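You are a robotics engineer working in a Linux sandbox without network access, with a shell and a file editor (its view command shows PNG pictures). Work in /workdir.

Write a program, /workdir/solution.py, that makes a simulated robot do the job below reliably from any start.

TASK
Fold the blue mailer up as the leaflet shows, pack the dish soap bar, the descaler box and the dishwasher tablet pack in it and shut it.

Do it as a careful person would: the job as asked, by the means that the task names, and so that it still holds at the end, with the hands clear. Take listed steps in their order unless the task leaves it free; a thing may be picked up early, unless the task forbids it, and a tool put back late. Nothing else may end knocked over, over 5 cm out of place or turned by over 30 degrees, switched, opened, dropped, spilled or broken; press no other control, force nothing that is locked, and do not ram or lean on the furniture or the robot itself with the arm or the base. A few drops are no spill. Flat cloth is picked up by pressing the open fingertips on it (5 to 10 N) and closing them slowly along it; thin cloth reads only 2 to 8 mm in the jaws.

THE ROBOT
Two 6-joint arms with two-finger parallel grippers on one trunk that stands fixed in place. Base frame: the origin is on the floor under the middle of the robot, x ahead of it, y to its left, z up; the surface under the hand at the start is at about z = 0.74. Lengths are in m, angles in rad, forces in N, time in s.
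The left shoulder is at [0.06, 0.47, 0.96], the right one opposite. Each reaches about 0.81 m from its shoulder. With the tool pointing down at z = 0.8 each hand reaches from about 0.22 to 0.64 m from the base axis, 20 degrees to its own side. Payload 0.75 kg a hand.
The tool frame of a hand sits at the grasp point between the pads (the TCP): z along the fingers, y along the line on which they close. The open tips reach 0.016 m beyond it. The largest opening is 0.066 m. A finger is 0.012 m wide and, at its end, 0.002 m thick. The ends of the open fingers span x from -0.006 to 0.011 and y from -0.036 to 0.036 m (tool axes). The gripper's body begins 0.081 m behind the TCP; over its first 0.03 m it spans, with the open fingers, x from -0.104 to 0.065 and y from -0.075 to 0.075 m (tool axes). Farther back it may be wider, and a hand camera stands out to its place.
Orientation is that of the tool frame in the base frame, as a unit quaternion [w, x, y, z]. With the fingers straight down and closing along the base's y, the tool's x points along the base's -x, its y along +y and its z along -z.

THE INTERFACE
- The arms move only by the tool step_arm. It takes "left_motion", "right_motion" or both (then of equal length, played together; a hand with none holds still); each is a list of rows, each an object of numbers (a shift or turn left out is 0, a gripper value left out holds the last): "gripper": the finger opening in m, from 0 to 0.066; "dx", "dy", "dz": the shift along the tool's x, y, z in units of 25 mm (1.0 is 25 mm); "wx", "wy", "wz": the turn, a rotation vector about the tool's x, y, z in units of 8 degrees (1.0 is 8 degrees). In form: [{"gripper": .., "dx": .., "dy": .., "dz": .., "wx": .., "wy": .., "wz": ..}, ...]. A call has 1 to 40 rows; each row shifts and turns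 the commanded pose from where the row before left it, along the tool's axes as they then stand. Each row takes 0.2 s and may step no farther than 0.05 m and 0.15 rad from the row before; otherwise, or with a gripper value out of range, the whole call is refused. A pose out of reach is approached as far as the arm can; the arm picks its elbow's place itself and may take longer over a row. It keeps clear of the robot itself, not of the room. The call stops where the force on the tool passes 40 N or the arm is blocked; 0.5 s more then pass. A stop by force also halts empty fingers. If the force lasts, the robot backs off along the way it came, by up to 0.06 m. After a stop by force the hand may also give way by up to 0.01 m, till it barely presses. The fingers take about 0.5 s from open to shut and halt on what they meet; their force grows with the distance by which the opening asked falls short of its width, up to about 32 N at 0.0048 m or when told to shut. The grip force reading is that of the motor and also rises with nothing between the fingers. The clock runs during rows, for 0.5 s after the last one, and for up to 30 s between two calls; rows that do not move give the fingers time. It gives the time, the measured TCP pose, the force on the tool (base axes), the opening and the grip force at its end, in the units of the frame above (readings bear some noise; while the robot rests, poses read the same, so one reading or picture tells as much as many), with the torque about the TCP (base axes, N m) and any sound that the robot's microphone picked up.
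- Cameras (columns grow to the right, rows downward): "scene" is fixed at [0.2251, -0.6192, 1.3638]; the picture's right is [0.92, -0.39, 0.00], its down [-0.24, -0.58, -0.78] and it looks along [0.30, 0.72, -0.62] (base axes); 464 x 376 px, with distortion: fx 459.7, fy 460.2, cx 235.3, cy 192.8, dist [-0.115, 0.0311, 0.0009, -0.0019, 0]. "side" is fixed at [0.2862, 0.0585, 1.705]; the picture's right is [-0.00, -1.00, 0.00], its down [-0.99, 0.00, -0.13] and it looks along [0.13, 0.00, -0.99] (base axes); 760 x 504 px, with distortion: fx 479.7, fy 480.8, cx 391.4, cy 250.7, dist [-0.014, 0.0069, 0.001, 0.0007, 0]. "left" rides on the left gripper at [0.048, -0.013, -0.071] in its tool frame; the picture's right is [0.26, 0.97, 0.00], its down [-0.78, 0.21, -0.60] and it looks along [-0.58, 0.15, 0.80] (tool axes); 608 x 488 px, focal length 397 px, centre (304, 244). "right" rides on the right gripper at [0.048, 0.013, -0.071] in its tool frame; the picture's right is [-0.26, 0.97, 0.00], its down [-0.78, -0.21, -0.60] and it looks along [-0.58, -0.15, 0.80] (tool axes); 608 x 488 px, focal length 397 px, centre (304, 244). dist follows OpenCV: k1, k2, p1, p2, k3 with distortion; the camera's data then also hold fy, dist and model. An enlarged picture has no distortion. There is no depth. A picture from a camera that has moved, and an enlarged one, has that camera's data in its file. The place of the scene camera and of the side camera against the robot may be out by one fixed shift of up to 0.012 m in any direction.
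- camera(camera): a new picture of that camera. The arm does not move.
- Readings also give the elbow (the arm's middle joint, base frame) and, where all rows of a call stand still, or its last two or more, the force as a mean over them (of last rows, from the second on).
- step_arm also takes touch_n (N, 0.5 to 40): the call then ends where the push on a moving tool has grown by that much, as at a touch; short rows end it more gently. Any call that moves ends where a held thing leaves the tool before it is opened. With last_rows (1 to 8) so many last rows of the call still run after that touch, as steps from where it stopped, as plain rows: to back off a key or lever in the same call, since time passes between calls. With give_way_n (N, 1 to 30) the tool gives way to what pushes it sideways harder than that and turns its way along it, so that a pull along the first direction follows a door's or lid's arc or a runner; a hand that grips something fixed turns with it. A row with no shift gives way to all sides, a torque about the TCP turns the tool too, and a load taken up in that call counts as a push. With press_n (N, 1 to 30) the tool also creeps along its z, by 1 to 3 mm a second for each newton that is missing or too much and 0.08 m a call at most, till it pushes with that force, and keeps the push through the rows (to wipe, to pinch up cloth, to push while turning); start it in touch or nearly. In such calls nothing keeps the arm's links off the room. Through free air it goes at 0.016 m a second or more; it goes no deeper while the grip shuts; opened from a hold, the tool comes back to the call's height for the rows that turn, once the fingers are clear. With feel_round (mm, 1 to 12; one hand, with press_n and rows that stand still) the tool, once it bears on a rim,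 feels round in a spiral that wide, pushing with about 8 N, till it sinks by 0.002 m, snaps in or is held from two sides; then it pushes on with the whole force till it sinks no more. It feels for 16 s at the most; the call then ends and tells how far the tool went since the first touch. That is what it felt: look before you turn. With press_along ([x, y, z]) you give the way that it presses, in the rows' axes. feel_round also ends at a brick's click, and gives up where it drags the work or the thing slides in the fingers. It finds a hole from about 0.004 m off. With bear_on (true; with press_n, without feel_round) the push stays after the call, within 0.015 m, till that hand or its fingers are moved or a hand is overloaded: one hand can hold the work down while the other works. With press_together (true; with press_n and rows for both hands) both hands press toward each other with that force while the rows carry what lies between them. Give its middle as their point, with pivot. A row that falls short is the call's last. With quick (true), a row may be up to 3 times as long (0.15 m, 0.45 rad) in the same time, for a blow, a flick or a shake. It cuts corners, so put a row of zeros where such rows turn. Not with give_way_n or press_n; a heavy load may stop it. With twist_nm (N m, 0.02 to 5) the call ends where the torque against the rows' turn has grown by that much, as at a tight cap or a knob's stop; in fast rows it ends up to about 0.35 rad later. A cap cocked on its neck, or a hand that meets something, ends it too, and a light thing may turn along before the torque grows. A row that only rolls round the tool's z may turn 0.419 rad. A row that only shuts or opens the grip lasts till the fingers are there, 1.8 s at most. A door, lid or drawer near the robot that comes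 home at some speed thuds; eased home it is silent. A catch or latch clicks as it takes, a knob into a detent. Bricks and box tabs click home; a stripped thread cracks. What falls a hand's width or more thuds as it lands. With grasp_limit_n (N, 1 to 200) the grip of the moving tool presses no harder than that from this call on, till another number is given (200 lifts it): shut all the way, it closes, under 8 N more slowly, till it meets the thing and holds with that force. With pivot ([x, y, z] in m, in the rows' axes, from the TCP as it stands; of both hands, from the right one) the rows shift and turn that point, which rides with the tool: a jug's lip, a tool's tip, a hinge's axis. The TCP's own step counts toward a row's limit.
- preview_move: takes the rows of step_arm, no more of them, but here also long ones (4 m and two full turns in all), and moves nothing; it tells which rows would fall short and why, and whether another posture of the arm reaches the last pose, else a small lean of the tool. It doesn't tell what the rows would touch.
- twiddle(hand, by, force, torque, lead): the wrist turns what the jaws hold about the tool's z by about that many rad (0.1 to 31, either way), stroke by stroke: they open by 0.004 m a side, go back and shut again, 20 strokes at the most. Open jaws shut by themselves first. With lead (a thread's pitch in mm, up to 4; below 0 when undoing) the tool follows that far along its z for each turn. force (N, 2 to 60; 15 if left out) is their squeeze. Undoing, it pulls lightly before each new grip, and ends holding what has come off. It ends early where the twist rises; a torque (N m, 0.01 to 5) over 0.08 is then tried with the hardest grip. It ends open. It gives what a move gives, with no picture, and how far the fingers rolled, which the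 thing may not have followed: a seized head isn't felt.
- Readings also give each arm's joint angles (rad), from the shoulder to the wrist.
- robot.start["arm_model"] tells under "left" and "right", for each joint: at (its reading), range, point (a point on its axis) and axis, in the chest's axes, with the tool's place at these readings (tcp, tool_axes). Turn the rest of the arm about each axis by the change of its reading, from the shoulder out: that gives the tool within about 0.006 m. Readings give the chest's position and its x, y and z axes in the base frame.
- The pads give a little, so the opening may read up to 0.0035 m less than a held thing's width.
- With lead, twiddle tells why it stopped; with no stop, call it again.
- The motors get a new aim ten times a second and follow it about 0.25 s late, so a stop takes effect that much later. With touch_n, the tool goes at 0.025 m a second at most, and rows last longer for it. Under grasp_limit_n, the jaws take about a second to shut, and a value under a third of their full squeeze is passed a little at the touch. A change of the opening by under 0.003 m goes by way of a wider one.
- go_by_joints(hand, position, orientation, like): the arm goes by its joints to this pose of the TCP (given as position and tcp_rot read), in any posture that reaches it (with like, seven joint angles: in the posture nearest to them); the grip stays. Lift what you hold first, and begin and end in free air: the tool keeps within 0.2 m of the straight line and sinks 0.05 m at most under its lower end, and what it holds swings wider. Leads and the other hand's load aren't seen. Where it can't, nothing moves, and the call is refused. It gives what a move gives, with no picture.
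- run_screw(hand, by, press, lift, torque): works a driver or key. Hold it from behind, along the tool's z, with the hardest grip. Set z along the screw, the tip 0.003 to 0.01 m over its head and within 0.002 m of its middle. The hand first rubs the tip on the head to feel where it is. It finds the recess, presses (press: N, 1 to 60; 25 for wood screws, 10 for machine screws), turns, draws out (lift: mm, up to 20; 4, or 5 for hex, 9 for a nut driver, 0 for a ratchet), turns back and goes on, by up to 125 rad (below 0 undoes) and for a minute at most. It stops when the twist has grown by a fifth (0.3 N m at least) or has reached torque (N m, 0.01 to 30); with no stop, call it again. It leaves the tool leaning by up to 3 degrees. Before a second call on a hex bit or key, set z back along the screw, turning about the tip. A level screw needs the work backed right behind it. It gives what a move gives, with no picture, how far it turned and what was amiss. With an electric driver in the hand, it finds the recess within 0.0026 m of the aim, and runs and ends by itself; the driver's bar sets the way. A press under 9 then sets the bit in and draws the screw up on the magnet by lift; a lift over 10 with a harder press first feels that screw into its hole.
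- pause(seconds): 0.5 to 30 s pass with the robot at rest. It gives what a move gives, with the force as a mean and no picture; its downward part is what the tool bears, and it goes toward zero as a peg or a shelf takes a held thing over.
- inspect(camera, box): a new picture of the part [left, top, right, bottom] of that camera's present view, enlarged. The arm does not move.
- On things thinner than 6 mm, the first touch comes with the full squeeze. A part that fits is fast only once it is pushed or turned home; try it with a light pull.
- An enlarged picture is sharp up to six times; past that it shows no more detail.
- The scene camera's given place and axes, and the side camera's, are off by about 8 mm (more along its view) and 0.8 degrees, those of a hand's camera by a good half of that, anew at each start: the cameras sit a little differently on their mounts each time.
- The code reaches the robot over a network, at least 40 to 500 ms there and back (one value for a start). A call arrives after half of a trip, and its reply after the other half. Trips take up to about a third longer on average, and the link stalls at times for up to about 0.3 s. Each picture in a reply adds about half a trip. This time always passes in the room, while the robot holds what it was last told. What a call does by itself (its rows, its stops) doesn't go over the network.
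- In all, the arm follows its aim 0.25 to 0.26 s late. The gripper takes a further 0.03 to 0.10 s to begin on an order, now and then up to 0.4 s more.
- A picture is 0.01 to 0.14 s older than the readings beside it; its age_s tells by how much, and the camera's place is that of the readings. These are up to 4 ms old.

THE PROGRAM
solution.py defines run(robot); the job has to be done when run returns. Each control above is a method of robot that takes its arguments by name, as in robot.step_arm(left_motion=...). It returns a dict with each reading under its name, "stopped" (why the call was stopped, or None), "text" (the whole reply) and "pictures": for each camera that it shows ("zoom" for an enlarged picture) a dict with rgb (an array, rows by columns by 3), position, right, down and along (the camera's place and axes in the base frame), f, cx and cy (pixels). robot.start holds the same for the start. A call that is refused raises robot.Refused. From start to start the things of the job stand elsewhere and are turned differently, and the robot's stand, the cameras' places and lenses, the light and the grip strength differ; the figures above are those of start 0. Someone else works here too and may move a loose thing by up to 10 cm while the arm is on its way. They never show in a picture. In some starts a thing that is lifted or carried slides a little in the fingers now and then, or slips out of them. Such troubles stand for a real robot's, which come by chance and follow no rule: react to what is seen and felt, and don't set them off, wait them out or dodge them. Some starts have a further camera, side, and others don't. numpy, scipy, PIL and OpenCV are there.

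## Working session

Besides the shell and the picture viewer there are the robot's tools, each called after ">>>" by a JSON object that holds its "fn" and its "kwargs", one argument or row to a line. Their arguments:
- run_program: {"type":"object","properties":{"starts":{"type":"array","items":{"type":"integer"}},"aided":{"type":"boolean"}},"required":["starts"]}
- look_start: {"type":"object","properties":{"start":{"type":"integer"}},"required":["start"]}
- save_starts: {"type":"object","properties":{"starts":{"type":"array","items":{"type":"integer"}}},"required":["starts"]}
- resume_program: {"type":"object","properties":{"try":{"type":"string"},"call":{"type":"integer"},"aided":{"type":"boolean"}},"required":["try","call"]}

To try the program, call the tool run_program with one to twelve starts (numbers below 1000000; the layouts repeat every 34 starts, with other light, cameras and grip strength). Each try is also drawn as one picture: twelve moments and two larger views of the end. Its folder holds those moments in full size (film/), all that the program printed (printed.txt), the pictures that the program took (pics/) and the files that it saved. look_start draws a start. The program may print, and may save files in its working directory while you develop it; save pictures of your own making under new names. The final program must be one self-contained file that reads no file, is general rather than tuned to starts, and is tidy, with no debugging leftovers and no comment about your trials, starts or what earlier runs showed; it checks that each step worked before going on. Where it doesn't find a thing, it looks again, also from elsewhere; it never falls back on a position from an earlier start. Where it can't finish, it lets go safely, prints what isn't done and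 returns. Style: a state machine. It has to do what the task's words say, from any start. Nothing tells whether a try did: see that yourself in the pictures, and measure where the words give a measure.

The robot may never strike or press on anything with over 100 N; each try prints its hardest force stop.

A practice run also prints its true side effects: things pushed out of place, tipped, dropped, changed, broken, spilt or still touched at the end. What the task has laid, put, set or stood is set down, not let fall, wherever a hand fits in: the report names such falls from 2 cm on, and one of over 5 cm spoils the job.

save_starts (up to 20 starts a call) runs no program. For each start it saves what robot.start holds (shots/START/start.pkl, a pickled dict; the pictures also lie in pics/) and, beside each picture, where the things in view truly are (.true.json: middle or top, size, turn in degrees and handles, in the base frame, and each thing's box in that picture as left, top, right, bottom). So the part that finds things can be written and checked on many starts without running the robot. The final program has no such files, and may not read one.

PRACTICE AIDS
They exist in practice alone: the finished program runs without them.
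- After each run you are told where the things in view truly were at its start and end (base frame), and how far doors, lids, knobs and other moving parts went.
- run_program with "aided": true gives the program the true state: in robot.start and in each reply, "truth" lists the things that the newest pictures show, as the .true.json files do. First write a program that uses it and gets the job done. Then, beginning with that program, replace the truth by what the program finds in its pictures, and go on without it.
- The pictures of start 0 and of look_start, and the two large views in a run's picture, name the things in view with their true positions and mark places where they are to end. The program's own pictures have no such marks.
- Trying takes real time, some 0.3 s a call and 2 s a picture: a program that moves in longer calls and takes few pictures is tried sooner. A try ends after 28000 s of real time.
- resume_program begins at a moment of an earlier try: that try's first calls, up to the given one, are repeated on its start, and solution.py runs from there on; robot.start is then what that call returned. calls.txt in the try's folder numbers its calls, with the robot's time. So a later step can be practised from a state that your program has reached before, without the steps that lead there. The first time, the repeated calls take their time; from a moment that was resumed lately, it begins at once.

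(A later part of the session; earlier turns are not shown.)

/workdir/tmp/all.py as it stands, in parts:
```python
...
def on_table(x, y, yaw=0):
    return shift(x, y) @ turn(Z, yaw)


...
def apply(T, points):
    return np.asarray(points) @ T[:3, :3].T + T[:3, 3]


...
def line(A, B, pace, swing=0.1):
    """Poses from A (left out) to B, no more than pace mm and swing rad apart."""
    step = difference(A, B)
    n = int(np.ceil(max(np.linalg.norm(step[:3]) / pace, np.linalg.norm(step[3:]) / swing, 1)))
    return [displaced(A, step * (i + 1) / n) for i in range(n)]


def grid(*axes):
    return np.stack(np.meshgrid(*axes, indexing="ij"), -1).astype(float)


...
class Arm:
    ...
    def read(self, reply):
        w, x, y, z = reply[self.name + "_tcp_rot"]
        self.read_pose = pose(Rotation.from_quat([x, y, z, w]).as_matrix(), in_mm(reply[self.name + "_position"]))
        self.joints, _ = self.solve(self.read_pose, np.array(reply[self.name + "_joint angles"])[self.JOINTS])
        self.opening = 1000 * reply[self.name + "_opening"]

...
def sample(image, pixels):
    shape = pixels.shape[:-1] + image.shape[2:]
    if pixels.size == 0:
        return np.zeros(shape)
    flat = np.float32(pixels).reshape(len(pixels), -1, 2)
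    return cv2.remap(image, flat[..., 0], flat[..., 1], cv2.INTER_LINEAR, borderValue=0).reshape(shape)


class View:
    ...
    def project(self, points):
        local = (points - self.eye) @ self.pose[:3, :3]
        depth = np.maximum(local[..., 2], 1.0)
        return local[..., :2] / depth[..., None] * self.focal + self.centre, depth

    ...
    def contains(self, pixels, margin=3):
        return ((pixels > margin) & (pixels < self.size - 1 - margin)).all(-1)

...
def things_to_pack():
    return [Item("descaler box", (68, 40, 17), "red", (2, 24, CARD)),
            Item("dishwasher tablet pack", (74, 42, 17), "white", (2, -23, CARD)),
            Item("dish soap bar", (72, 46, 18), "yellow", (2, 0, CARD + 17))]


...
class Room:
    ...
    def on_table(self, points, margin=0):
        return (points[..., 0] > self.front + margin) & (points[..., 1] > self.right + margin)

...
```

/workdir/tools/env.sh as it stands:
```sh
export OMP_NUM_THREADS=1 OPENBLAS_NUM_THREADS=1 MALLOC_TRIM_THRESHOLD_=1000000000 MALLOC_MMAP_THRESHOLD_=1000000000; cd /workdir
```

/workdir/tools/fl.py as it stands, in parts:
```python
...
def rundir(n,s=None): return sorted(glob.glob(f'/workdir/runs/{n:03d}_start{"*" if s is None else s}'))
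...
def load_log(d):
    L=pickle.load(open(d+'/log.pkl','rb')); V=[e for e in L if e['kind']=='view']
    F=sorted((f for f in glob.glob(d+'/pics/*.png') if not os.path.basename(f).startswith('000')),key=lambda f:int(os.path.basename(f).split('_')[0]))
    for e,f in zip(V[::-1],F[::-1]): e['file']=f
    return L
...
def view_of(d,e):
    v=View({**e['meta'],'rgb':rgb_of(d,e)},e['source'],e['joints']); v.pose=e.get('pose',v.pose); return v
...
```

View /workdir/tmp/a.png

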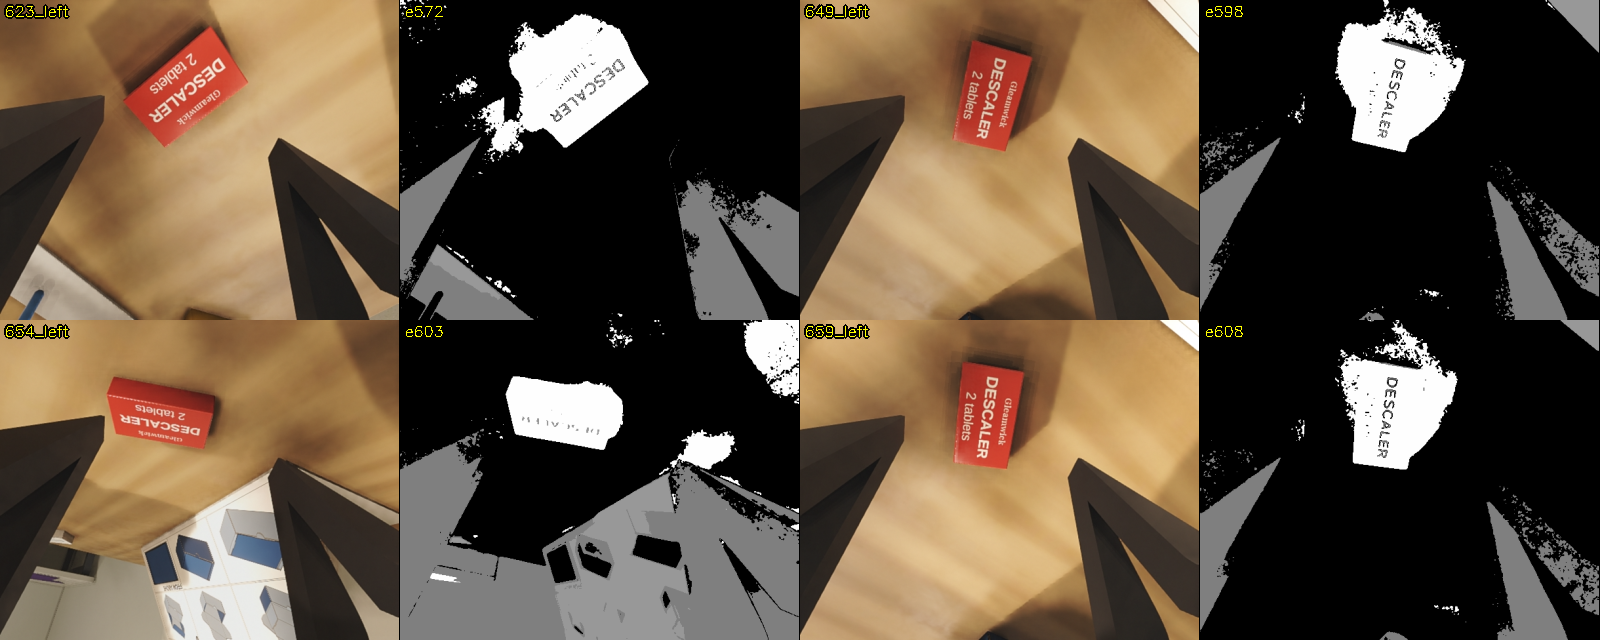

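```bash
cd /workdir; . tools/env.sh; ls runs | wc -l; ls runs/*/log.pkl | wc -l; cat > tmp/col.py <<'E'
exec(open('/workdir/tools/fl.py').read())
import matplotlib; matplotlib.use('Agg')
E
python3 -c "import matplotlib" 2>&1 | tail -1; cat > tools/icol.py <<'E'
exec(open('/workdir/tools/fl.py').read())
# collect top-face and ring pixels of the items in all logged views
D={i.name:[] for i in things_to_pack()}; IT={i.name:i for i in things_to_pack()}
for d in sorted(glob.glob('/workdir/runs/0[67]*/log.pkl')):
    d=os.path.dirname(d)
    try: L=load_log(d)
    except Exception as x: continue
    n=0
    for e in L:
        if e['kind']!='view' or 'file' not in e or not e.get('truth') or e['call']>140 and e['source'] in('scene','side'): continue
        T=[t for t in e['truth'] if t['name'] in IT and t['centre'][2]<0.752]
        if not T: continue
        v=None
        for t in T:
            it=IT[t['name']]; near=on_table(t['centre'][0]*1000,t['centre'][1]*1000,t['yaw'])
            if v is None:
                n+=1
                if e['call']>30 and n%3: break
                v=view_of(d,e)
            g=grid(np.arange(-70,71,3),np.arange(-60,61,3),[0]).reshape(-1,3)
            inside=(np.abs(g[:,:2])<it.size[:2]/2-11).all(1); ring=(np.abs(g[:,:2])>it.size[:2]/2+[16,16]).any(1)
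            uv=v.project(apply(near,g+[0,0,17]*inside[:,None]))[0]; ok=v.contains(uv)
            F=np.c_[sample(v.tint,uv),sample(v.light,uv),sample(v.blueness,uv),np.full(len(uv),v.neutral)]
            if ok[inside].all(): D[t['name']].append((os.path.basename(d),e['call'],e['source'],F[inside&ok],F[ring&ok][::4]))
pickle.dump(D,open('/workdir/tmp/icol.pkl','wb')); print({k:len(v) for k,v in D.items()})
E
time python3 tools/icol.py 2>&1 | tail -3
```

```text
108
105
ModuleNotFoundError: No module named 'matplotlib'
{'descaler box': 788, 'dishwasher tablet pack': 755, 'dish soap bar': 541}
real	0m52.379s
user	0m40.915s
sys	0m3.165s
```

```bash
cd /workdir; . tools/env.sh; cat > tmp/sc.py <<'E'
import pickle,numpy as np,cv2
D=pickle.load(open('/workdir/tmp/icol.pkl','rb'))
ims=[]
for name,ax,lo,hi in (('descaler box',0,-1.0,0.2),('dish soap bar',0,-0.2,0.6),('dishwasher tablet pack',2,-0.5,1.2)):
  for hand in (True,False):
    im=np.full((400,520,3),255,np.uint8)
    def P(x,l): return int((x-lo)/(hi-lo)*520),int(400-l/2*400)
    for x in np.arange(np.ceil(lo*10)/10,hi,0.1): cv2.line(im,P(x,0),P(x,2),(225,225,225) if abs(x)>1e-6 else (120,120,120),1); cv2.putText(im,'%.1f'%x,(P(x,0)[0]-10,395),0,0.3,(0,0,0))
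    for l in (0.5,1,1.5): cv2.line(im,P(lo,l),P(hi,l),(200,200,200),1)
    for d,c,s,I,R in D[name]:
        if (s in('left','right'))!=hand: continue
        for f in R[::6]:
            if f[1]>0.25: cv2.circle(im,P(f[ax],f[1]),0,(0,160,0))
    for d,c,s,I,R in D[name]:
        if (s in('left','right'))!=hand: continue
        m=np.percentile(I[:,ax],{'descaler box':25,'dish soap bar':75}.get(name,50)); l=np.median(I[:,1])
        if l>0.3: cv2.circle(im,P(m,l),2,(0,0,255),-1)
    cv2.putText(im,name+(' hand' if hand else ' fixed'),(5,15),0,0.5,(0,0,0)); ims.append(im)
cv2.imwrite('/workdir/tmp/a.png',np.vstack([np.hstack(ims[0::2]),np.hstack(ims[1::2])]))
E
python3 tmp/sc.py
```

```text
(no output)
```

View /workdir/tmp/a.png

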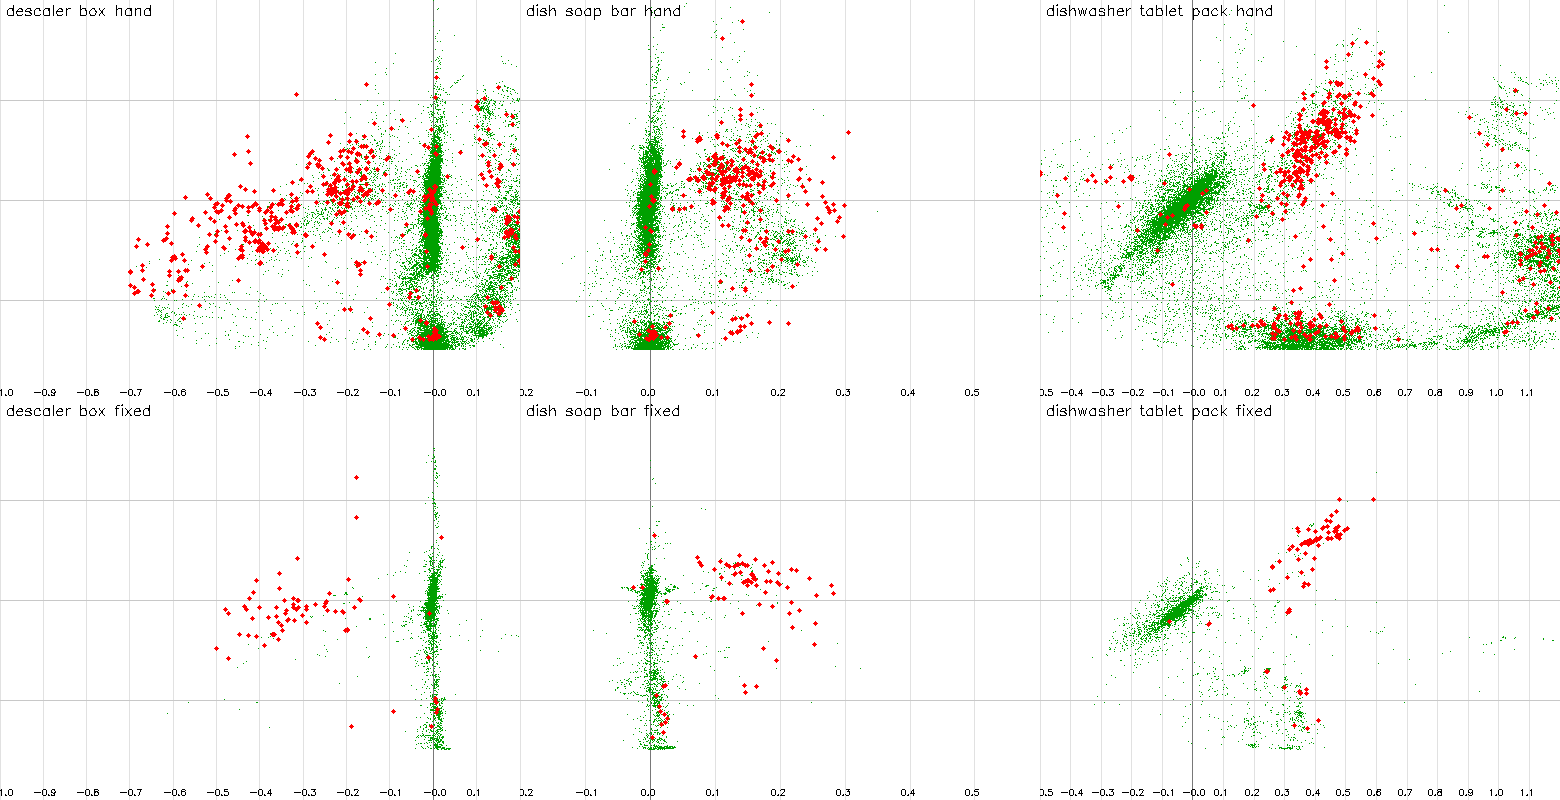

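```bash
cd /workdir; . tools/env.sh; grep -h STOP runs/072_start137/states.txt runs/072_start159/states.txt | cut -c1-200; for s in 137 159; do n=$(grep "stopped in" runs/072_start$s/moves.txt | head -1 | cut -d' ' -f1); awk -v n=$n -F'[: ]+' '$1>=n-7 && $1<=n+1' runs/072_start$s/moves.txt | cut -c1-200; echo; done; grep -h "stopped in\|out of reach" runs/072_start*/moves.txt | cut -c1-40,130-260 | head -30
```

```text
lift front wall #167    STOP 192 get_under_ear:1726 stopped in row 7 (right hand): the force on the tool passed its limit 
stand front wall up #351    STOP 407 overbend:1769 stopped in row 6 (right hand): the force on the tool passed its limit 
185 278s get_under_ear:1726 | L -70 27 3 e 4 2 -1 r5.1 F -4 -4 24 g30 | R -69 -101 29 e 3 -7 -1 r1.5 F -3 -18 19 g65 | 
186 279s get_under_ear:1729 | L -70 27 3 e 4 2 -1 r5.1 F -4 -3 23 g30 | R -73 -108 30 e -1 1 -1 r0.3 F 1 2 -0 g66 | 
187 280s get_under_ear:1730 | L -69 27 3 e 5 2 -1 r5.1 F -3 -4 23 g30 | R -72 -109 29 e 0 -2 0 r0.5 F -3 -10 13 g65 | 
188 282s get_under_ear:1731 | L -69 27 3 e 5 2 -1 r5.1 F -3 -4 23 g30 | R -71 -108 29 e 1 -5 0 r1.2 F -7 -21 20 g64 | 
189 283s get_under_ear:1732 | L -70 27 3 e 4 2 -1 r5.1 F -3 -3 22 g30 | R -72 -102 29 e -0 1 1 r0.6 F -1 -11 12 g65 | 
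190 285s get_under_ear:1736 | L -70 27 4 e 4 2 -1 r5.1 F -4 -2 22 g30 | R -78 -91 51 e -6 2 -2 r1.1 F -0 -1 -4 g66 | 
191 286s get_under_ear:1737 | L -70 27 4 e 4 2 -1 r5.1 F -4 -3 22 g30 | R -73 -114 32 e -1 -1 -2 r0.5 F 0 -2 3 g66 | 
192 288s get_under_ear:1726 | L -70 27 4 e 4 2 -0 r5.0 F 0 0 4 g30 | R -71 -108 29 e 1 -14 -1 r1.6 F 1 1 1 g66 | stopped in row 7 (right hand): the force on the tool passed its limit at 40 N (the read
193 289s recover:1537 | L -70 27 4 e 0 -0 0 r0.0 F -0 -0 2 g30 | R -71 -108 29 e -0 0 -0 r0.0 F 0 1 1 g66 | 

400 582s stand_front_wall:1793 | L 2 136 7 e 2 -1 1 r2.7 F 1 -6 23 g66 | R -96 21 96 e 1 -1 -2 r0.8 F -2 -3 0 g0 | 
401 584s stand_front_wall:1794 | L 2 136 7 e 2 -1 1 r2.8 F 1 -4 25 g66 | R -102 20 17 e -5 -2 -1 r0.4 F -1 0 1 g0 | 
402 587s stand_front_wall:1796 | L 2 137 7 e 2 -1 1 r2.8 F -0 -3 25 g66 | R -15 22 45 e -1 -0 -1 r0.6 F -5 -1 1 g0 | 
406 588s overbend:1768 | L 2 134 7 e 3 -1 1 r2.8 F -1 -1 26 g66 | R -10 20 38 e -2 -2 -3 r0.6 F -7 -4 6 g0 | 
407 591s overbend:1769 | L 2 134 8 e 3 -0 2 r2.8 F -0 2 5 g66 | R -1 21 30 e -2 -1 1 r1.8 F 0 1 4 g0 | stopped in row 6 (right hand): the force on the tool passed its limit at 40 N (the readings are f
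408 592s recover:1537 | L 3 134 8 e 1 -0 0 r0.2 F 1 -1 2 g66 | R 1 18 30 e 1 -3 -0 r0.7 F -1 -1 2 g65 | 

192 288s get_under_ear:1726 | L -70 27 4 (right hand): the force on the tool passed its limit at 40 N (the readings are from after the stop); the commanded pose is now the
504 770s pick_up:1996 | L 101 239 21 e 1eft hand): the force on the tool passed its limit at 40 N (the readings are from after the stop); the commanded pose is now the mea
579 868s hold:1693 | L 70 370 331 e 1 2 hand): the force on the tool passed its limit at 46 N (the readings are from after the stop); the commanded pose is now the measure
728 1127s hold:1696 | L -15 23 98 e -16  2 (right hand): the force on the tool passed its limit at 46 N (the readings are from after the stop) (hand on the other arm); the
407 591s overbend:1769 | L 2 134 8 e 3 -nd): the force on the tool passed its limit at 40 N (the readings are from after the stop); the commanded pose is now the measured 
```

```bash
cd /workdir; . tools/env.sh; for s in 136 137 139 144 145 146 148 159 163; do echo -n "$s pries $(grep -c 'get_under_ear:1731' runs/072_start$s/moves.txt) "; grep "overbend:1769" runs/072_start$s/moves.txt | sed 's/.*| R//; s/g0.*//' | tr '\n' '|'; echo; done; awk -F'[: ]+' '$1>=176 && $1<=185' runs/072_start137/moves.txt | cut -c1-25,70-200;  awk -F'[: ]+' '$1>=204 && $1<=230' runs/072_start137/moves.txt | cut -c1-25,70-200; grep -h "get_under_ear:1726" runs/072_start1[3456]*/moves.txt | cut -c1-8,70-200
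```

```text
136 pries 2  7 43 35 e 8 -2 7 r3.3 F 5 -3 26 | 13 -1 5 e 11 -23 -24 r5.0 F -4 -4 7 | -2 22 32 e -3 0 3 r2.1 F -14 -10 27 |
137 pries 5  7 43 33 e 7 -2 6 r3.1 F 10 2 21 | -2 21 30 e -3 -1 2 r1.3 F -17 -9 31 |
139 pries 2  5 41 34 e 5 -4 6 r4.2 F 6 -2 23 | 1 20 31 e -0 -2 3 r1.4 F -15 -8 28 |
144 pries 2  7 42 32 e 8 -3 5 r4.5 F 6 -2 23 | -1 21 29 e -3 -1 1 r0.8 F -12 -5 24 |
145 pries 2  6 44 33 e 7 -1 6 r4.3 F 6 -2 24 | -1 20 31 e -2 -2 2 r1.2 F -15 -8 27 |
146 pries 2  8 43 35 e 8 -2 7 r3.2 F 8 -2 25 | 20 -3 8 e 19 -25 -21 r4.9 F 0 -0 1 | -1 22 31 e -3 0 3 r0.9 F -13 -4 30 |
148 pries 2  4 45 35 e 5 0 8 r2.3 F 6 -4 26 | -0 21 32 e -1 -1 3 r1.8 F -14 -7 27 |
159 pries 2  5 44 34 e 6 -1 7 r2.7 F 5 -4 26 | -1 21 30 e -2 -1 1 r1.8 F 0 1 4 | -0 20 32 e -2 -2 3 r1.6 F -14 -8 28 |
163 pries 2  6 42 34 e 7 -3 6 r3.4 F 6 -4 25 | -2 21 31 e -4 -1 2 r1.7 F -14 -9 28 |
176 266s get_under_ear:17 | R -73 -121 72 e -1 -2 -1 r0.6 F 0 0 1 g66 | 
177 268s get_under_ear:17 | R -73 -114 34 e -1 -1 -2 r0.3 F 1 -0 1 g66 | 
178 268s get_under_ear:17 | R -71 -113 36 e 1 -0 1 r0.4 F -1 -1 -3 g66 | 
179 269s get_under_ear:17 | R -73 -113 35 e -1 -0 -0 r0.3 F -1 0 2 g66 | 
180 270s get_under_ear:17 | R -73 -109 29 e -1 -2 0 r0.2 F -1 -8 10 g65 | 
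181 272s get_under_ear:17 | R -72 -108 29 e 0 -5 0 r0.9 F -6 -18 19 g64 | 
182 274s get_under_ear:17 | R -72 -103 29 e 0 1 1 r0.3 F -1 -11 12 g65 | 
183 275s get_under_ear:17 | R -73 -95 51 e -1 -1 -2 r0.7 F -1 -6 -1 g66 | 
184 276s get_under_ear:17 | R -74 -113 32 e -2 -0 -1 r0.5 F 1 -1 3 g66 | 
185 278s get_under_ear:17 | R -69 -101 29 e 3 -7 -1 r1.5 F -3 -18 19 g65 | 
205 302s drag:1654 | L -5-234 253 e 1 1 -1 r0.5 F -3 -1 -2 g66 | 
206 308s drag:1654 | L -7-235 254 e 2 1 -0 r0.5 F -2 -1 -0 g66 | 
207 308s drag:1654 | L -7235 254 e 2 1 -0 r0.5 F -2 -0 -0 g66 | 
208 312s drag:1656 | L -2-235 254 e 2 1 -0 r0.5 F -2 1 -1 g66 | 
212 313s drag:1656 | L -1235 254 e 2 1 -0 r0.5 F -1 -0 -0 g66 | 
213 314s drag:1656 | L -1-235 254 e 2 1 -0 r0.5 F -0 1 -1 g66 | 
214 315s drag:1656 | L -2 254 e 3 0 -0 r0.5 F -1 -1 -1 g66 | 
215 316s drag:1656 | L -135 254 e 3 1 0 r0.5 F -1 0 -1 g66 | 
216 320s drag:1656 | L -130 40 e -1 0 1 r0.3 F 0 0 1 g0 | 
217 321s drag:1656 | L -131 12 e -1 -1 0 r0.3 F 0 0 2 g0 | 
218 322s drag:1656 | L -19 12 e 0 1 0 r0.3 F -2 -2 1 g0 | 
219 324s drag:1656 | L -19 5 e 1 1 1 r0.2 F -1 -0 2 g0 | 
220 325s drag:1656 | L -19 5 e 1 1 0 r1.4 F -0 3 14 g0 | 
221 326s drag:1657 | L -1 5 e 2 1 0 r1.9 F -5 5 17 g0 | 
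222 326s drag:1659 | L 1  5 e -2 2 0 r2.3 F -9 4 19 g0 | 
223 327s drag:1661 | L 0  5 e -1 3 1 r0.8 F -2 1 4 g0 | 
224 329s drag:1661 | L 0 2 e 1 1 -0 r0.4 F -0 -0 -2 g0 | 
225 333s drag:1661 | L -00 256 e -1 1 2 r1.0 F -0 -0 -1 g66 | 
226 334s drag:1661 | L 0 256 e -1 1 2 r1.0 F -0 0 -2 g66 | 
227 335s drag:1661 | L -230 257 e -1 1 2 r1.0 F 1 0 -2 g66 | 
228 339s drag:1661 | L -6231 257 e -1 0 3 r1.1 F 1 -0 -1 g66 | 
229 342s drag:1662 | L -6-164 141 e -0 -0 -3 r0.5 F 0 0 1 g66 | 
183 275s| R -74 -92 30 e -2 2 -0 r0.4 F -2 -2 2 g66 | 
228 327s R 69 -89 32 e -3 5 1 r0.5 F -3 -2 2 g66 | 
185 278s | R -69 -101 29 e 3 -7 -1 r1.5 F -3 -18 19 g65 | 
192 288sR -71 -108 29 e 1 -14 -1 r1.6 F 1 1 1 g66 | stopped in row 7 (right hand): the force on the tool passed its limit at 40 N (the read
247 362s | R -70 -101 29 e 2 -7 -1 r1.1 F -5 -16 17 g65 | 
254 372s | R -69 -101 29 e 3 -7 -1 r1.5 F -4 -9 5 g65 | 
261 382s | R -75 -93 31 e -3 1 1 r0.2 F -0 -1 2 g66 | 
335 483s| R 70 -92 30 e -2 2 0 r0.4 F -2 -3 1 g66 | 
181 299s | R -75 -92 31 e -3 2 0 r0.3 F -2 -1 1 g66 | 
256 398sR 70 -89 31 e -2 5 1 r0.6 F -2 -1 0 g66 | 
164 263s | R -75 -92 30 e -3 2 0 r0.4 F -2 -0 1 g66 | 
236 360s R 68 -90 30 e -4 4 -0 r0.5 F -2 -1 1 g66 | 
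178 277s| R -75 -92 30 e -3 2 -0 r0.5 F -1 -1 2 g66 | 
251 377sR 70 -90 30 e -2 4 -1 r0.4 F -3 -2 2 g66 | 
174 300s| R -74 -91 31 e -2 3 1 r0.5 F -1 -2 2 g66 | 
249 416s R 73 -96 30 e 1 -2 0 r0.7 F -2 -2 2 g66 | 
166 275s | R -74 -91 30 e -2 3 -0 r0.3 F -2 -2 2 g66 | 
211 332s | R 70 -88 32 e -2 6 1 r0.6 F -2 -2 1 g66 | 
186 287s | R -75 -91 30 e -3 3 -0 r0.2 F -1 -2 2 g66 | 
259 386s| R 69 -89 30 e -3 5 -1 r0.5 F -2 -2 2 g65 | 
168 245s | R -74 -92 30 e -2 2 0 r0.3 F -2 -0 2 g66 | 
241 340sR 68 -88 31 e -4 6 1 r0.4 F -2 -3 2 g66 | 
```

```bash
cd /workdir; . tools/env.sh; cat dev/harness.py | head -c 7000; sed -n 1,3p runs/072_start137/calls.txt | cut -c1-300
```

```text
# ================================================================ DEV HARNESS
import pickle as _pk, time as _time, traceback as _tb, zlib as _zl, sys as _sys
np.set_printoptions(precision=1, suppress=True, linewidth=200)
LOG = []; MARKS = []; JOB = []
def note(*a, **k): print(*a, **k, file=open("states.txt", "a"))
def fmt(v): return " ".join("%.0f" % u for u in v)
class Proxy:
    def __init__(s, robot, n=0):
        s._r = robot; s.n = n; s.start = robot.start; s.Refused = robot.Refused; s.last = robot.start; s.t = 0; s.truth = robot.start.get("truth")
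    def __getattr__(s, k):
        f = getattr(s._r, k)
        def g(*a, **kw):
            if k == "inspect" or k == "camera": s.cam = kw["camera"]
            s.n += 1; r = f(*a, **kw); s.last = r; s.t = r.get("time", s.t)
            if r.get("truth"): s.truth = r["truth"]
            if r.get("stopped"): note("   STOP", s.n, where().split("/")[-1], r["stopped"][:70])
            if r.get("heard"): note("<%s>" % r["heard"], end="")
            return r
        return g
def where():
    return "/".join("%s:%d" % (f.name, f.lineno) for f in _tb.extract_stack()[:-2] if f.name in vars(Job) and f.name not in ("run", "go", "travel"))
_view_init = View.__init__
def _init(s, picture, source, joints=None):
    _view_init(s, picture, source, joints)
    if JOB:
        j = JOB[0]; p = j.body.robot
        s.entry = dict(kind="view", call=p.n, source=source, joints=joints, meta={k: v for k, v in picture.items() if k != "rgb"}, where=where(), truth=p.last.get("truth"))
        LOG.append(s.entry)
View.__init__ = _init
for _name in ("hand_view", "fixed_view"):
    def _wrap(f):
        def g(*a, **k):
            v = f(*a, **k); v.entry["pose"] = v.pose; return v
        return g
    setattr(Body, _name, _wrap(getattr(Body, _name)))
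CLASSES = {c.__name__: c for c in globals().copy().values() if isinstance(c, type) and c.__module__ == Arm.__module__}
def pack_state(o):
    if isinstance(o, Proxy): return None
    if isinstance(o, View): return ("@", "View", {k: v for k, v in vars(o).items() if k in ("source", "joints", "pose", "given_pose", "focal", "centre", "size")})
    if type(o).__name__ in CLASSES and not isinstance(o, tuple): return ("@", type(o).__name__, pack_state(vars(o)))
    if type(o) is dict: return {k: pack_state(v) for k, v in o.items()}
    if type(o) is list: return [pack_state(v) for v in o]
    return o
def unpack_state(o):
    if type(o) is tuple and len(o) == 3 and isinstance(o[0], str) and o[0] == "@":
        x = object.__new__(CLASSES[o[1]]); x.__dict__.update(unpack_state(o[2])); return x
    if type(o) is dict: return {k: unpack_state(v) for k, v in o.items()}
    if type(o) is list: return [unpack_state(v) for v in o]
    return o
_step = Job.step
def _logged_step(s, state):
    MARKS.append((state, s.body.robot.n, _zl.compress(_pk.dumps(pack_state(s)))))
    note("%s #%d" % (state.replace(" the",""), s.body.robot.n), end=" ")
    if state in STOP_AT: raise KeyboardInterrupt
    return _step(s, state)
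Job.step = _logged_step
STOP_AT = ()
MOVES = []
_take = Body.take
def _logged_take(b, r):
    _take(b, r); j = JOB[0] if JOB else None
    if j is not None:
        F = j.mailer.frame if j.mailer else np.eye(4); out = []
        for arm in b.arms.values():
            tip = lambda T: apply(inverse(F) @ T, FINGERTIP); e = difference(arm.aim, arm.pose)
            out.append("%s %s e %s r%.1f F %s g%.0f" % (arm.name[0].upper(), fmt(tip(arm.pose)), fmt(tip(arm.pose) - tip(arm.aim)), np.degrees(np.linalg.norm(e[3:])), fmt(r[arm.name + "_force"]), arm.opening))
        odd = [l for l in str(r.get("text")).split("\n") if any(k in l for k in ("short", "reach", "stopped", "longer"))]
        MOVES.append("%d %.0fs %s | %s | %s" % (b.robot.n, b.robot.t, where().split("/")[-1], " | ".join(out), " ".join(odd)[:200]))
    return r
Body.take = _logged_take
def run(robot):
    proxy = Proxy(robot)
    if RESUME:
        state, proxy.n, blob = RESUME; job = unpack_state(_pk.loads(_zl.decompress(blob))); job.body.robot = proxy; job.body.take(robot.start); job.state = state
    else:
        _pk.dump({k: v for k, v in robot.start.items() if k != "pictures"} | {"pictures": {n: {k: v for k, v in p.items() if k != "rgb"} for n, p in robot.start["pictures"].items()}}, open("start.pkl", "wb"))
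        job = Job(proxy)
    JOB.append(job)
    try: job.run()
    except KeyboardInterrupt: pass
    except Exception: print(_tb.format_exc()[-1500:])
    finally:
        open("moves.txt", "w").write("\n".join(MOVES)); _pk.dump(LOG, open("log.pkl", "wb")); _pk.dump(MARKS, open("marks.pkl", "wb")); print("calls", proxy.n, "time", proxy.t)
1 4.0 s step_arm
2 4.8 s go_by_joints
3 4.9 s camera
```

```bash
cd /workdir; . tools/env.sh; for s in 136 137 139 144 145 146 148 159 163; do echo -n "$s: "; grep "get_under_ear:17\(26\|30\|32\)" runs/072_start$s/moves.txt | sed 's/^[0-9]* [0-9]*s get_under_ear:17\([0-9]*\).*| R -\?[0-9]* \(-\?[0-9]*\) \(-\?[0-9]*\) e -\?[0-9]* -\?[0-9]* \(-\?[0-9]*\) r[0-9.]* F -\?[0-9]* \(-\?[0-9]*\) \(-\?[0-9]*\).*/\1:z\3,e\4,F\6/' | tr '\n' ' '; echo; done
```

```text
136: 30:z29,e0,F5 32:z29,e1,F13 26:z30,e-0,F2 30:z30,e1,F2 32:z30,e1,F10 26:z32,e1,F2 
137: 30:z29,e0,F10 32:z29,e1,F12 26:z29,e-1,F19 30:z29,e0,F13 32:z29,e1,F12 26:z29,e-1,F1 26:z29,e-1,F17 30:z30,e0,F10 32:z30,e1,F8 26:z29,e-1,F5 30:z30,e0,F8 32:z30,e1,F2 26:z31,e1,F2 30:z29,e0,F5 32:z29,e1,F8 26:z30,e0,F1 
139: 30:z29,e-0,F5 32:z29,e0,F11 26:z31,e0,F1 30:z29,e0,F2 32:z29,e1,F8 26:z31,e1,F0 
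144: 30:z29,e0,F5 32:z29,e1,F10 26:z30,e0,F1 30:z30,e0,F4 32:z30,e1,F10 26:z30,e-0,F1 
145: 30:z29,e-0,F8 32:z29,e1,F11 26:z30,e-0,F2 30:z29,e0,F5 32:z30,e1,F10 26:z30,e-1,F2 
146: 30:z30,e1,F7 32:z31,e2,F10 26:z31,e1,F2 30:z30,e1,F8 32:z31,e2,F10 26:z30,e0,F2 
148: 30:z29,e0,F4 32:z29,e1,F7 26:z30,e-0,F2 30:z30,e1,F4 32:z30,e1,F7 26:z32,e1,F1 
159: 30:z30,e1,F2 32:z29,e1,F12 26:z30,e-0,F2 30:z29,e-0,F6 32:z30,e1,F7 26:z30,e-1,F2 
163: 30:z29,e0,F4 32:z29,e1,F10 26:z30,e0,F2 30:z30,e0,F4 32:z30,e1,F9 26:z31,e1,F2 
```

```bash
cd /workdir; . tools/env.sh; python3 - <<'E' | head -c 5000
exec(open('/workdir/tools/fl.py').read())
def ab(k): return "".join(w[0] if len(k.split())>1 else w[:2] for w in k.split())
for d in rundir(72):
  L=pickle.load(open(d+'/log.pkl','rb'))
  for e in L:
    if e['kind']=='track':
        r=e.get('result'); M,A,t=e['true']
        if t>2: print(d[-3:],e['calls'][-1],e['where'][-28:],t,e['holds'].values(),'ba',A.get('back'),None if r is None else ' '.join('%s%d/%d'%(ab(k),round(v),round(A[k])) for k,v in r[1].items() if k in A and abs(v-A[k])>5))
E
sed -n 75,160p dev/final/40_view.py
```

```text
136 260 and_back_wall:1774/hold:1695 23 dict_values(['None', 'None']) ba 27.6 None
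136 273 step:1527/recover:1543 28 dict_values(['None', 'None']) ba None None
136 281 1687/bring_to:1682/drag:1656 28 dict_values(['None', 'None']) ba 27.6 fr74/45 ba0/28
136 292 step:1527/recover:1543 28 dict_values(['None', 'None']) ba None fr95/45 rfe23/16
136 297 and_back_wall:1774/hold:1695 21 dict_values(['None', 'None']) ba 27.3 fr89/45 ba6/27 rfe24/16
137 368 1687/bring_to:1682/drag:1656 29 dict_values(['None', 'None']) ba 28.8 None
137 381 step:1527/recover:1543 28 dict_values(['None', 'None']) ba None None
137 389 1687/bring_to:1682/drag:1656 28 dict_values(['None', 'None']) ba 27.9 None
137 402 step:1527/recover:1543 28 dict_values(['None', 'None']) ba None None
137 410 1687/bring_to:1682/drag:1656 28 dict_values(['None', 'None']) ba 27.9 fr86/45 ba-1/28
139 516 step:1527/recover:1543 83 dict_values(['None', 'None']) ba None None
139 545 524/fold_ears:1805/hold:1692 84 dict_values(['None', 'None']) ba 89.8 None
139 552 524/fold_ears:1805/hold:1693 84 dict_values(['None', 'None']) ba 89.8 None
139 565 step:1527/recover:1543 84 dict_values(['None', 'None']) ba 89.8 fr100/91 ba82/90 li66/-8 lfe-5/-18
139 572 524/fold_ears:1805/hold:1692 84 dict_values(['None', 'None']) ba 89.8 ba81/90 li68/-8 lfe-4/-18
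139 577 524/fold_ears:1805/hold:1693 84 dict_values(['None', 'None']) ba 89.8 fr83/91 ba79/90 li71/-8 lfe-4/-18
139 591 step:1527/recover:1543 86 dict_values(['None', 'None']) ba 91.2 fr101/91 ba74/91 li81/-8 lfe-6/-18
139 602 give_up:1548/recover:1543 86 dict_values(['None', 'None']) ba 91.2 ba59/91 li94/-8 lfe-4/-18
144 269 1687/bring_to:1682/drag:1656 30 dict_values(['None', 'None']) ba 29.4 None
145 284 1687/bring_to:1682/drag:1656 30 dict_values(['None', 'None']) ba 29.6 None
146 282 1687/bring_to:1682/drag:1656 30 dict_values(['None', 'None']) ba 29.7 None
146 295 step:1527/recover:1543 29 dict_values(['None', 'None']) ba None fr65/46 rfe25/16
146 301 1687/bring_to:1682/drag:1656 29 dict_values(['None', 'None']) ba 28.9 fr69/46 ba0/29
146 312 step:1527/recover:1543 29 dict_values(['None', 'None']) ba None fr89/46 rfe35/16
146 318 1687/bring_to:1682/drag:1656 29 dict_values(['None', 'None']) ba 28.9 fr87/46 ba0/29 rfe35/16
159 292 1687/bring_to:1682/drag:1656 28 dict_values(['None', 'None']) ba 29.7 fr41/46
159 338 ep:1524/stand_back_wall:1780 3 dict_values(['left flap', 'None']) ba None rfe25/16
    """
    size = max(np.linalg.norm(outline, axis=1).max() for outlines in shapes.values() for outline in outlines)
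    radius = int((size + ring) / cell) + 1
    xs, ys = (c + cell * np.arange(-radius - s // cell, radius + s // cell + 1) for c, s in zip(centre, span))
    seen = np.float32(evidence(grid(xs, ys, [height])[:, :, 0]))
    best = (-np.inf, None, 0, 0)
    for yaw, outlines in shapes.items():
        inside = np.zeros((2 * radius + 1,) * 2, np.uint8)
        for outline in outlines:
            cv2.fillPoly(inside, [np.int32((outline[:, ::-1] / cell + radius) * 16)], 1, shift=4)
        around = cv2.dilate(inside, cv2.getStructuringElement(cv2.MORPH_ELLIPSE, (2 * int(ring / cell) + 1,) * 2)) - inside
        scores = cv2.matchTemplate(seen, np.float32(inside / inside.sum() - 0.6 * around / around.sum()), cv2.TM_CCORR)
        i, j = np.unravel_index(scores.argmax(), scores.shape)
        if scores[i, j] > best[0]:
            patch = seen[i:i + 2 * radius + 1, j:j + 2 * radius + 1]
            best = (scores[i, j], on_table(xs[i + radius], ys[j + radius], yaw), patch[inside > 0].mean(),
                    -patch[around > 0].mean())
    return best[1:]


def turned(outlines, yaws):
    return {yaw: [outline @ turn(Z, yaw)[:2, :2].T for outline in outlines] for yaw in yaws}


def card_evidence(views):
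    def evidence(points):
        votes = np.array([view.seen_at(view.blue - view.wood, points) for view in views])
        return votes.sum(0) / np.maximum(np.abs(votes).sum(0), 1)
    return evidence


class Edges:
    """Those of the chosen points on the card's edges that should show in a picture, and the way across each edge."""

    def __init__(self, view, mailer, chosen=slice(None)):
        T = mailer.poses()[EDGE_PANEL[chosen]]
        face = T[:, :3, 2] * np.sign(((view.eye - T[:, :3, 3]) * T[:, :3, 2]).sum(1))[:, None]
        points = np.einsum("nij,nj->ni", T[:, :3, :2], EDGE_POINT[chosen]) + T[:, :3, 3] + face * CARD / 2
        outward = np.einsum("nij,nj->ni", T[:, :3, :2], EDGE_NORMAL[chosen])
        pixels, depth = view.project(points)
        sight = (points - view.eye) / np.linalg.norm(points - view.eye, axis=1)[:, None]
        across = np.cross(sight, np.cross(outward, face))
        across *= np.sign((across * outward).sum(1))[:, None] / (np.linalg.norm(across, axis=1)[:, None] + 1e-9)
        normal = across @ view.pose[:3, :2]
        scale = depth / view.focal * (np.linalg.norm(normal, axis=1) + 1e-9)
        normal /= np.linalg.norm(normal, axis=1)[:, None] + 1e-9
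        use = np.flatnonzero(view.contains(pixels) & (depth > 40) & ((sight * face).sum(1) < -0.15))
        shows = np.abs(mailer.first_hit(view.eye, points[use] - 1.5 * outward[use] - view.eye) - 1) * depth[use] < 1.5
        behind = (mailer.first_hit(view.eye, points[use] + 3.5 * across[use] - view.eye) - 1) * depth[use]
        cut_width = (EDGE_IS_CUT[chosen] * -(sight * outward).sum(1) * CARD / scale)[use]
        keep = shows & ((behind > 8) | (cut_width > 2))
        self.on_ground = (np.isinf(behind) | (cut_width > 3))[keep]
        self.points, self.panels, self.across, self.pixels, self.normal, self.mm_per_pixel = (
            values[use[keep]] for values in (points, EDGE_PANEL[chosen], across, pixels, normal, scale))

    def profile(self, image, offsets):
        """An image's values at offsets (pixels) across each edge."""
        return sample(image, self.pixels[:, None] + offsets[:, None] * self.normal[:, None])


def match_edges(view, mailer, reach):
    """Pair the card's edges that should show with the nearest change from blue to ground, within reach mm.

    Gives the points, their panels, the direction in space in which each was measured, and by how many mm it is off.
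    """
    edges = Edges(view, mailer)
    span = np.clip(reach / np.median(edges.mm_per_pixel), 3, 70) if len(edges.points) else 3
    offsets, width = np.linspace(-span, span, 49), max(1.0, span / 24)

    def profile(image, lead):
        return edges.profile(image, offsets + lead * width)

    step = profile(view.contrast, -1) - profile(view.contrast, 1)
    peak = step >= ndimage.maximum_filter1d(step, 2 * int(2.5 * width * 24 / span) + 1, axis=1)
    beyond = np.maximum(profile(view.ground, 2.5), profile(view.ground, 5))
    valid = peak & (step > 10) & (profile(view.blue, -2.5) > 0.5) & (beyond > 0.5)
    valid[:, [0, -1]] = False
    misses = offsets[np.where(valid, np.abs(offsets), np.inf).argmin(1)] * edges.mm_per_pixel
    found = valid.any(1) & edges.on_ground
    return edges.points[found], edges.panels[found], edges.across[found], misses[found]


def robust_weights(misses, reach):
    return 1 / (1 + (misses / max(reach / 4, 0.5)) ** 2)
```

```bash
cd /workdir; . tools/env.sh; cp -r dev/final tmp/final_072; cat tools/ed.py; grep -n "NAMES\[1:\]\|CREASE_POINTS\|CREASE_AXES\|MOVED_BY" dev/final/*.py dev/aid.py tools/mock.py tools/tr.py | cut -c1-170; cat dev/final/10_geometry.py | sed -n 1,124p | grep -n "^def \|^[A-Z]" | tr '\n' ';' | cut -c1-1800
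```

```text
def sub(f,a,b,n=1):
    import glob
    p=glob.glob('/workdir/dev/final/'+f+'*')[0]; s=open(p).read(); assert s.count(a)>=1,(f,a); open(p,'w').write(s.replace(a,b) if n==0 else s.replace(a,b,n))
dev/final/30_mailer.py:40:CREASE_POINTS = np.array([[*point, 0] for _, _, point, _ in PANELS.values()], float)
dev/final/30_mailer.py:41:CREASE_AXES = np.array([[*axis, 0] for _, _, _, axis in PANELS.values()], float)
dev/final/30_mailer.py:48:MOVED_BY = np.array([[hinge in hinges_above(name) for hinge in NAMES] for name in NAMES])
dev/final/30_mailer.py:54:    for name, point, axis in zip(NAMES[1:], CREASE_POINTS[1:], CREASE_AXES[1:]):
dev/final/30_mailer.py:100:        self.angles = {name: 0.0 for name in NAMES[1:]} | (angles or {})
dev/final/52_tracking.py:72:        chosen = MOVED_BY[EDGE_PANEL][:, [NAMES.index(name) for name in names]].any(1)
dev/final/52_tracking.py:78:        spread = np.r_[15, 15, 8, [doubts[name] for name in NAMES[1:]], [0.8] * 3 * len(self.views)]
dev/final/52_tracking.py:79:        values, place, angles = 0 * spread, place_of(mailer.frame), np.array([mailer.angles[name] for name in NAMES[1:]])
dev/final/52_tracking.py:82:            pivots, axes = (np.einsum("nij,nj->ni", poses[:, :3, :3], v) for v in (CREASE_POINTS, CREASE_AXES))
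dev/final/52_tracking.py:89:                J[:, :2], J[:, 2:3 + hinges] = across[:, :2], turning * (MOVED_BY[panels] | (np.arange(len(NAMES)) == 0))
dev/final/52_tracking.py:97:            mailer = Mailer(on_table(*(place + values[:3])), dict(zip(NAMES[1:], angles + values[3:3 + hinges])))
dev/final/52_tracking.py:111:        expected, doubtful = mailer.angles, [name for name in NAMES[1:] if doubts[name] >= 10]
dev/final/52_tracking.py:114:            chosen = MOVED_BY[EDGE_PANEL][:, [NAMES.index(name) for name in doubtful]].any(1)
dev/final/80_worker.py:20:        self.measured, self.doubts = dict.fromkeys(NAMES[1:], 0.0), dict.fromkeys(NAMES[1:], self.FIXED)
tools/tr.py:26:        if last is None: D=dict.fromkeys(NAMES[1:],0.3 if not rng else 4)
3:Lengths are in mm, with z counted from the table top. Angles are in degrees, joint angles in radians.;4:The mailer's frame lies under the middle of its base, with x toward the lid and y to the left.;5:A side is +1 (left) or -1 (right); an end is +1 (back) or -1 (front).;16:LEFT, RIGHT = 1, -1;17:BACK, FRONT = 1, -1;18:SIDES = {LEFT: "left", RIGHT: "right"};19:ENDS = {BACK: "back", FRONT: "front"};20:X, Y, Z = np.eye(3);21:TABLE_TOP = np.array([0, 0, 0.74]);30:def sin(degrees):;34:def cos(degrees):;38:def unit(v):;42:def in_mm(point):;46:def rotation(vector):;50:def rotation_vector(matrix):;54:def pose(axes, origin):;60:def shift(x=0, y=0, z=0):;64:def turn(axis, degrees, about=(0, 0, 0)):;69:def on_table(x, y, yaw=0):;73:def place_of(T):;78:def inverse(T):;82:def apply(T, points):;86:def axes_from(z, x):;92:def difference(A, B):;97:def is_near(A, B, mm, degrees):;102:def displaced(T, step):;106:def line(A, B, pace, swing=0.1):;113:def grid(*axes):;117:def block(x, y, z, spacing=10):;
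```

```bash
cd /workdir; cat tools/mock.py | head -c 7000
```

```text
"""mock.py START... : dry run of the Job with perfect vision; prints troubles and near misses"""
exec(open('/workdir/tools/fl.py').read())
import traceback, collections
VERB=os.environ.get('V')
class Mock:
    class Refused(Exception): pass
    def __init__(s,n): s.start=start(n); s.r={k:v for k,v in s.start.items()}; s.r['stopped']=None; s.r['text']=''; s.t=0; s.n=0; s.pics=0; s.notes={}
    def note(s,kind,v):
        w=[f.name for f in traceback.extract_stack() if f.name in vars(Job) or f.name in('look','survey_views')]; k=(s.job.state,w[-1],kind)
        s.notes[k]=min(s.notes.get(k,999),round(v))
    def step_arm(s,**kw):
        j=s.job; s.n+=1; n=max(len(v) for k,v in kw.items() if k.endswith('motion')); s.t+=0.8+0.2*n; G={}
        for side,a in j.arms.items():
            rows=kw.get(a.name+'_motion',[]); G[side]=[]
            for row in rows:
                d=np.array([row.get(k,0) for k in ('dx','dy','dz')])*25; w=np.array([row.get(k,0) for k in ('wx','wy','wz')])*np.radians(8)
                assert np.linalg.norm(d)<=50 and np.linalg.norm(w)<=0.15,(d,w)
                q=TR[side].pop(0)
                if 'gripper' in row: assert 0<=row['gripper']<=.066; s.r[a.name+'_opening']=row['gripper']
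                G[side].append((q,s.r[a.name+'_opening']*1000))
                if abs(q[4])<0.22: s.note('q5',np.degrees(q[4]))
            if rows:
                T=a.chain(q)[0]; x,y,z,w=Rotation.from_matrix(T[:3,:3]).as_quat(); s.r.update({a.name+'_position':T[:3,3]/1000+TABLE_TOP,a.name+'_tcp_rot':[w,x,y,z],a.name+'_joint angles':np.insert(q,2,0)})
            else: G[side]=[(a.joints,a.opening)]*n
        its=[i.points() for i in j.items if i.frame is not None and not i.packed]; tree=cKDTree(np.vstack(its)) if its else None
        for i in range(0,n):
            P={k:j.arms[k].shape(G[k][i][0],max(G[k][i][1],j.arms[k].grip if len(j.arms[k].held) else 0)) for k in G}
            g=cKDTree(P[1]).query(P[-1],distance_upper_bound=30)[0].min()
            if g<12: s.note('arms',g)
            for k in G:
                if SIDES[k]+'_motion' not in kw: continue
                c=j.room.clearance(P[k])
                if c<8:
                    p=P[k][np.argmin([j.room.clearance(p[None]) for p in P[k]])]; s.note('plate' if p[0]<200 else 'rack' if p[1]>j.room.rack-30 else 'leaflet',c)
                if P[k][:,2].min()<-2: s.note('low',P[k][:,2].min())
                if tree and not any(f.name in('pick_up','set_down','draw_in') for f in traceback.extract_stack()):
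                    g=tree.query(P[k],distance_upper_bound=30)[0].min()
                    if g<6: s.note('item',g)
        r=dict(s.r)
        for side,a in j.arms.items():
            if r[a.name+'_opening']==0:
                r[a.name+'_opening']=0.002
                for it in j.items:
                    if j.holds[side] is it or it.frame is not None and not it.packed and np.linalg.norm(it.frame[:3,3]-1000*(r[a.name+'_position']-TABLE_TOP))<30: r[a.name+'_opening']=it.size[1]/1000
        if kw.get('grasp_limit_n')==10: r['heard']='click'
        return r
    def go_by_joints(s,**k): s.t+=1.5; return dict(s.r)
    def pause(s,seconds): s.t+=seconds; return dict(s.r)
TR={1:[],-1:[]}; _o=Arm.rows
def rows(a,path,load): TR[a.side]+=list(path); return _o(a,path,load)
Arm.rows=rows
def nopic(b,*a,**k): b.robot.pics+=1; b.robot.t+=.5
Body.hand_view=Body.fixed_view=nopic
class Dry(Job):
    def survey(s):
        s.survey_views(); n=s.n; views=[View(p,k) for k,p in start(n)['pictures'].items() if k in('side','scene')]; frame=true_M(n); T=truth(n)
        s.room.find_edges(views,frame)
        for it in s.items: t=T[it.name]; it.frame=on_table(t['centre'][0]*1000,t['centre'][1]*1000,t['yaw'])
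        s.mailer=Mailer(frame); s.room.set_heights(ROOMS[n%34]['heights']); s.room.rack=ROOMS[n%34]['rack']; s.room.front=ROOMS[n%34]['front']; s.room.right=ROOMS[n%34]['right']; s.choose_places(); return True
    def calibrate_on(s,views,frame,least): s.ncal=len(views); return frame
    def track(s,views): return s.mailer
    def sight_item(s,side,item): return True
    def step(s,state):
        t=s.body.robot.t; c=time.process_time(); ok=Job.step(s,state)
        if VERB: print('  ',state,ok,'%ds cpu %.1f'%(s.body.robot.t-t,time.process_time()-c))
        if not ok: s.tries=s.TRIES-1
        return ok
    def give_up(s): print('   GAVE UP at',s.state)
    def recover(s): pass
    def set_down(s,side,item,frame,h):
        if h<70: print('   park',s.state[:8],item.lean,item.name[:8],SIDES[side],place_of(frame).round())
        Job.set_down(s,side,item,frame,h)
    def draw_in(s,item):
        a=place_of(item.frame); Job.draw_in(s,item); print('   draw',item.name[:8],a.round(),place_of(item.frame).round())
Item.shows_in=lambda *a:True
ROOMS=pickle.load(open('/workdir/tmp/rooms.pkl','rb'))
if __name__=='__main__':
  for n in map(int,sys.argv[1:]):
    m=Mock(n); j=m.job=Dry(m); j.n=n; TR[1].clear(); TR[-1].clear(); c=time.process_time(); R=ROOMS[n%34]
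    print('start',n,place_of(true_M(n)).round(),'front',R['front'],'right',R['right'],'rack',R['rack'])
    try: j.run()
    except Exception: print(traceback.format_exc()[-900:])
    print('   ',*[np.int32(place_of(p).round()) for p in j.places.values()],'cal',getattr(j,'ncal',0),'calls',m.n,'pics',m.pics,'t %d cpu %d'%(m.t,time.process_time()-c))
    for k,v in m.notes.items(): print('    ',*k,v)
    sys.stdout.flush()
```

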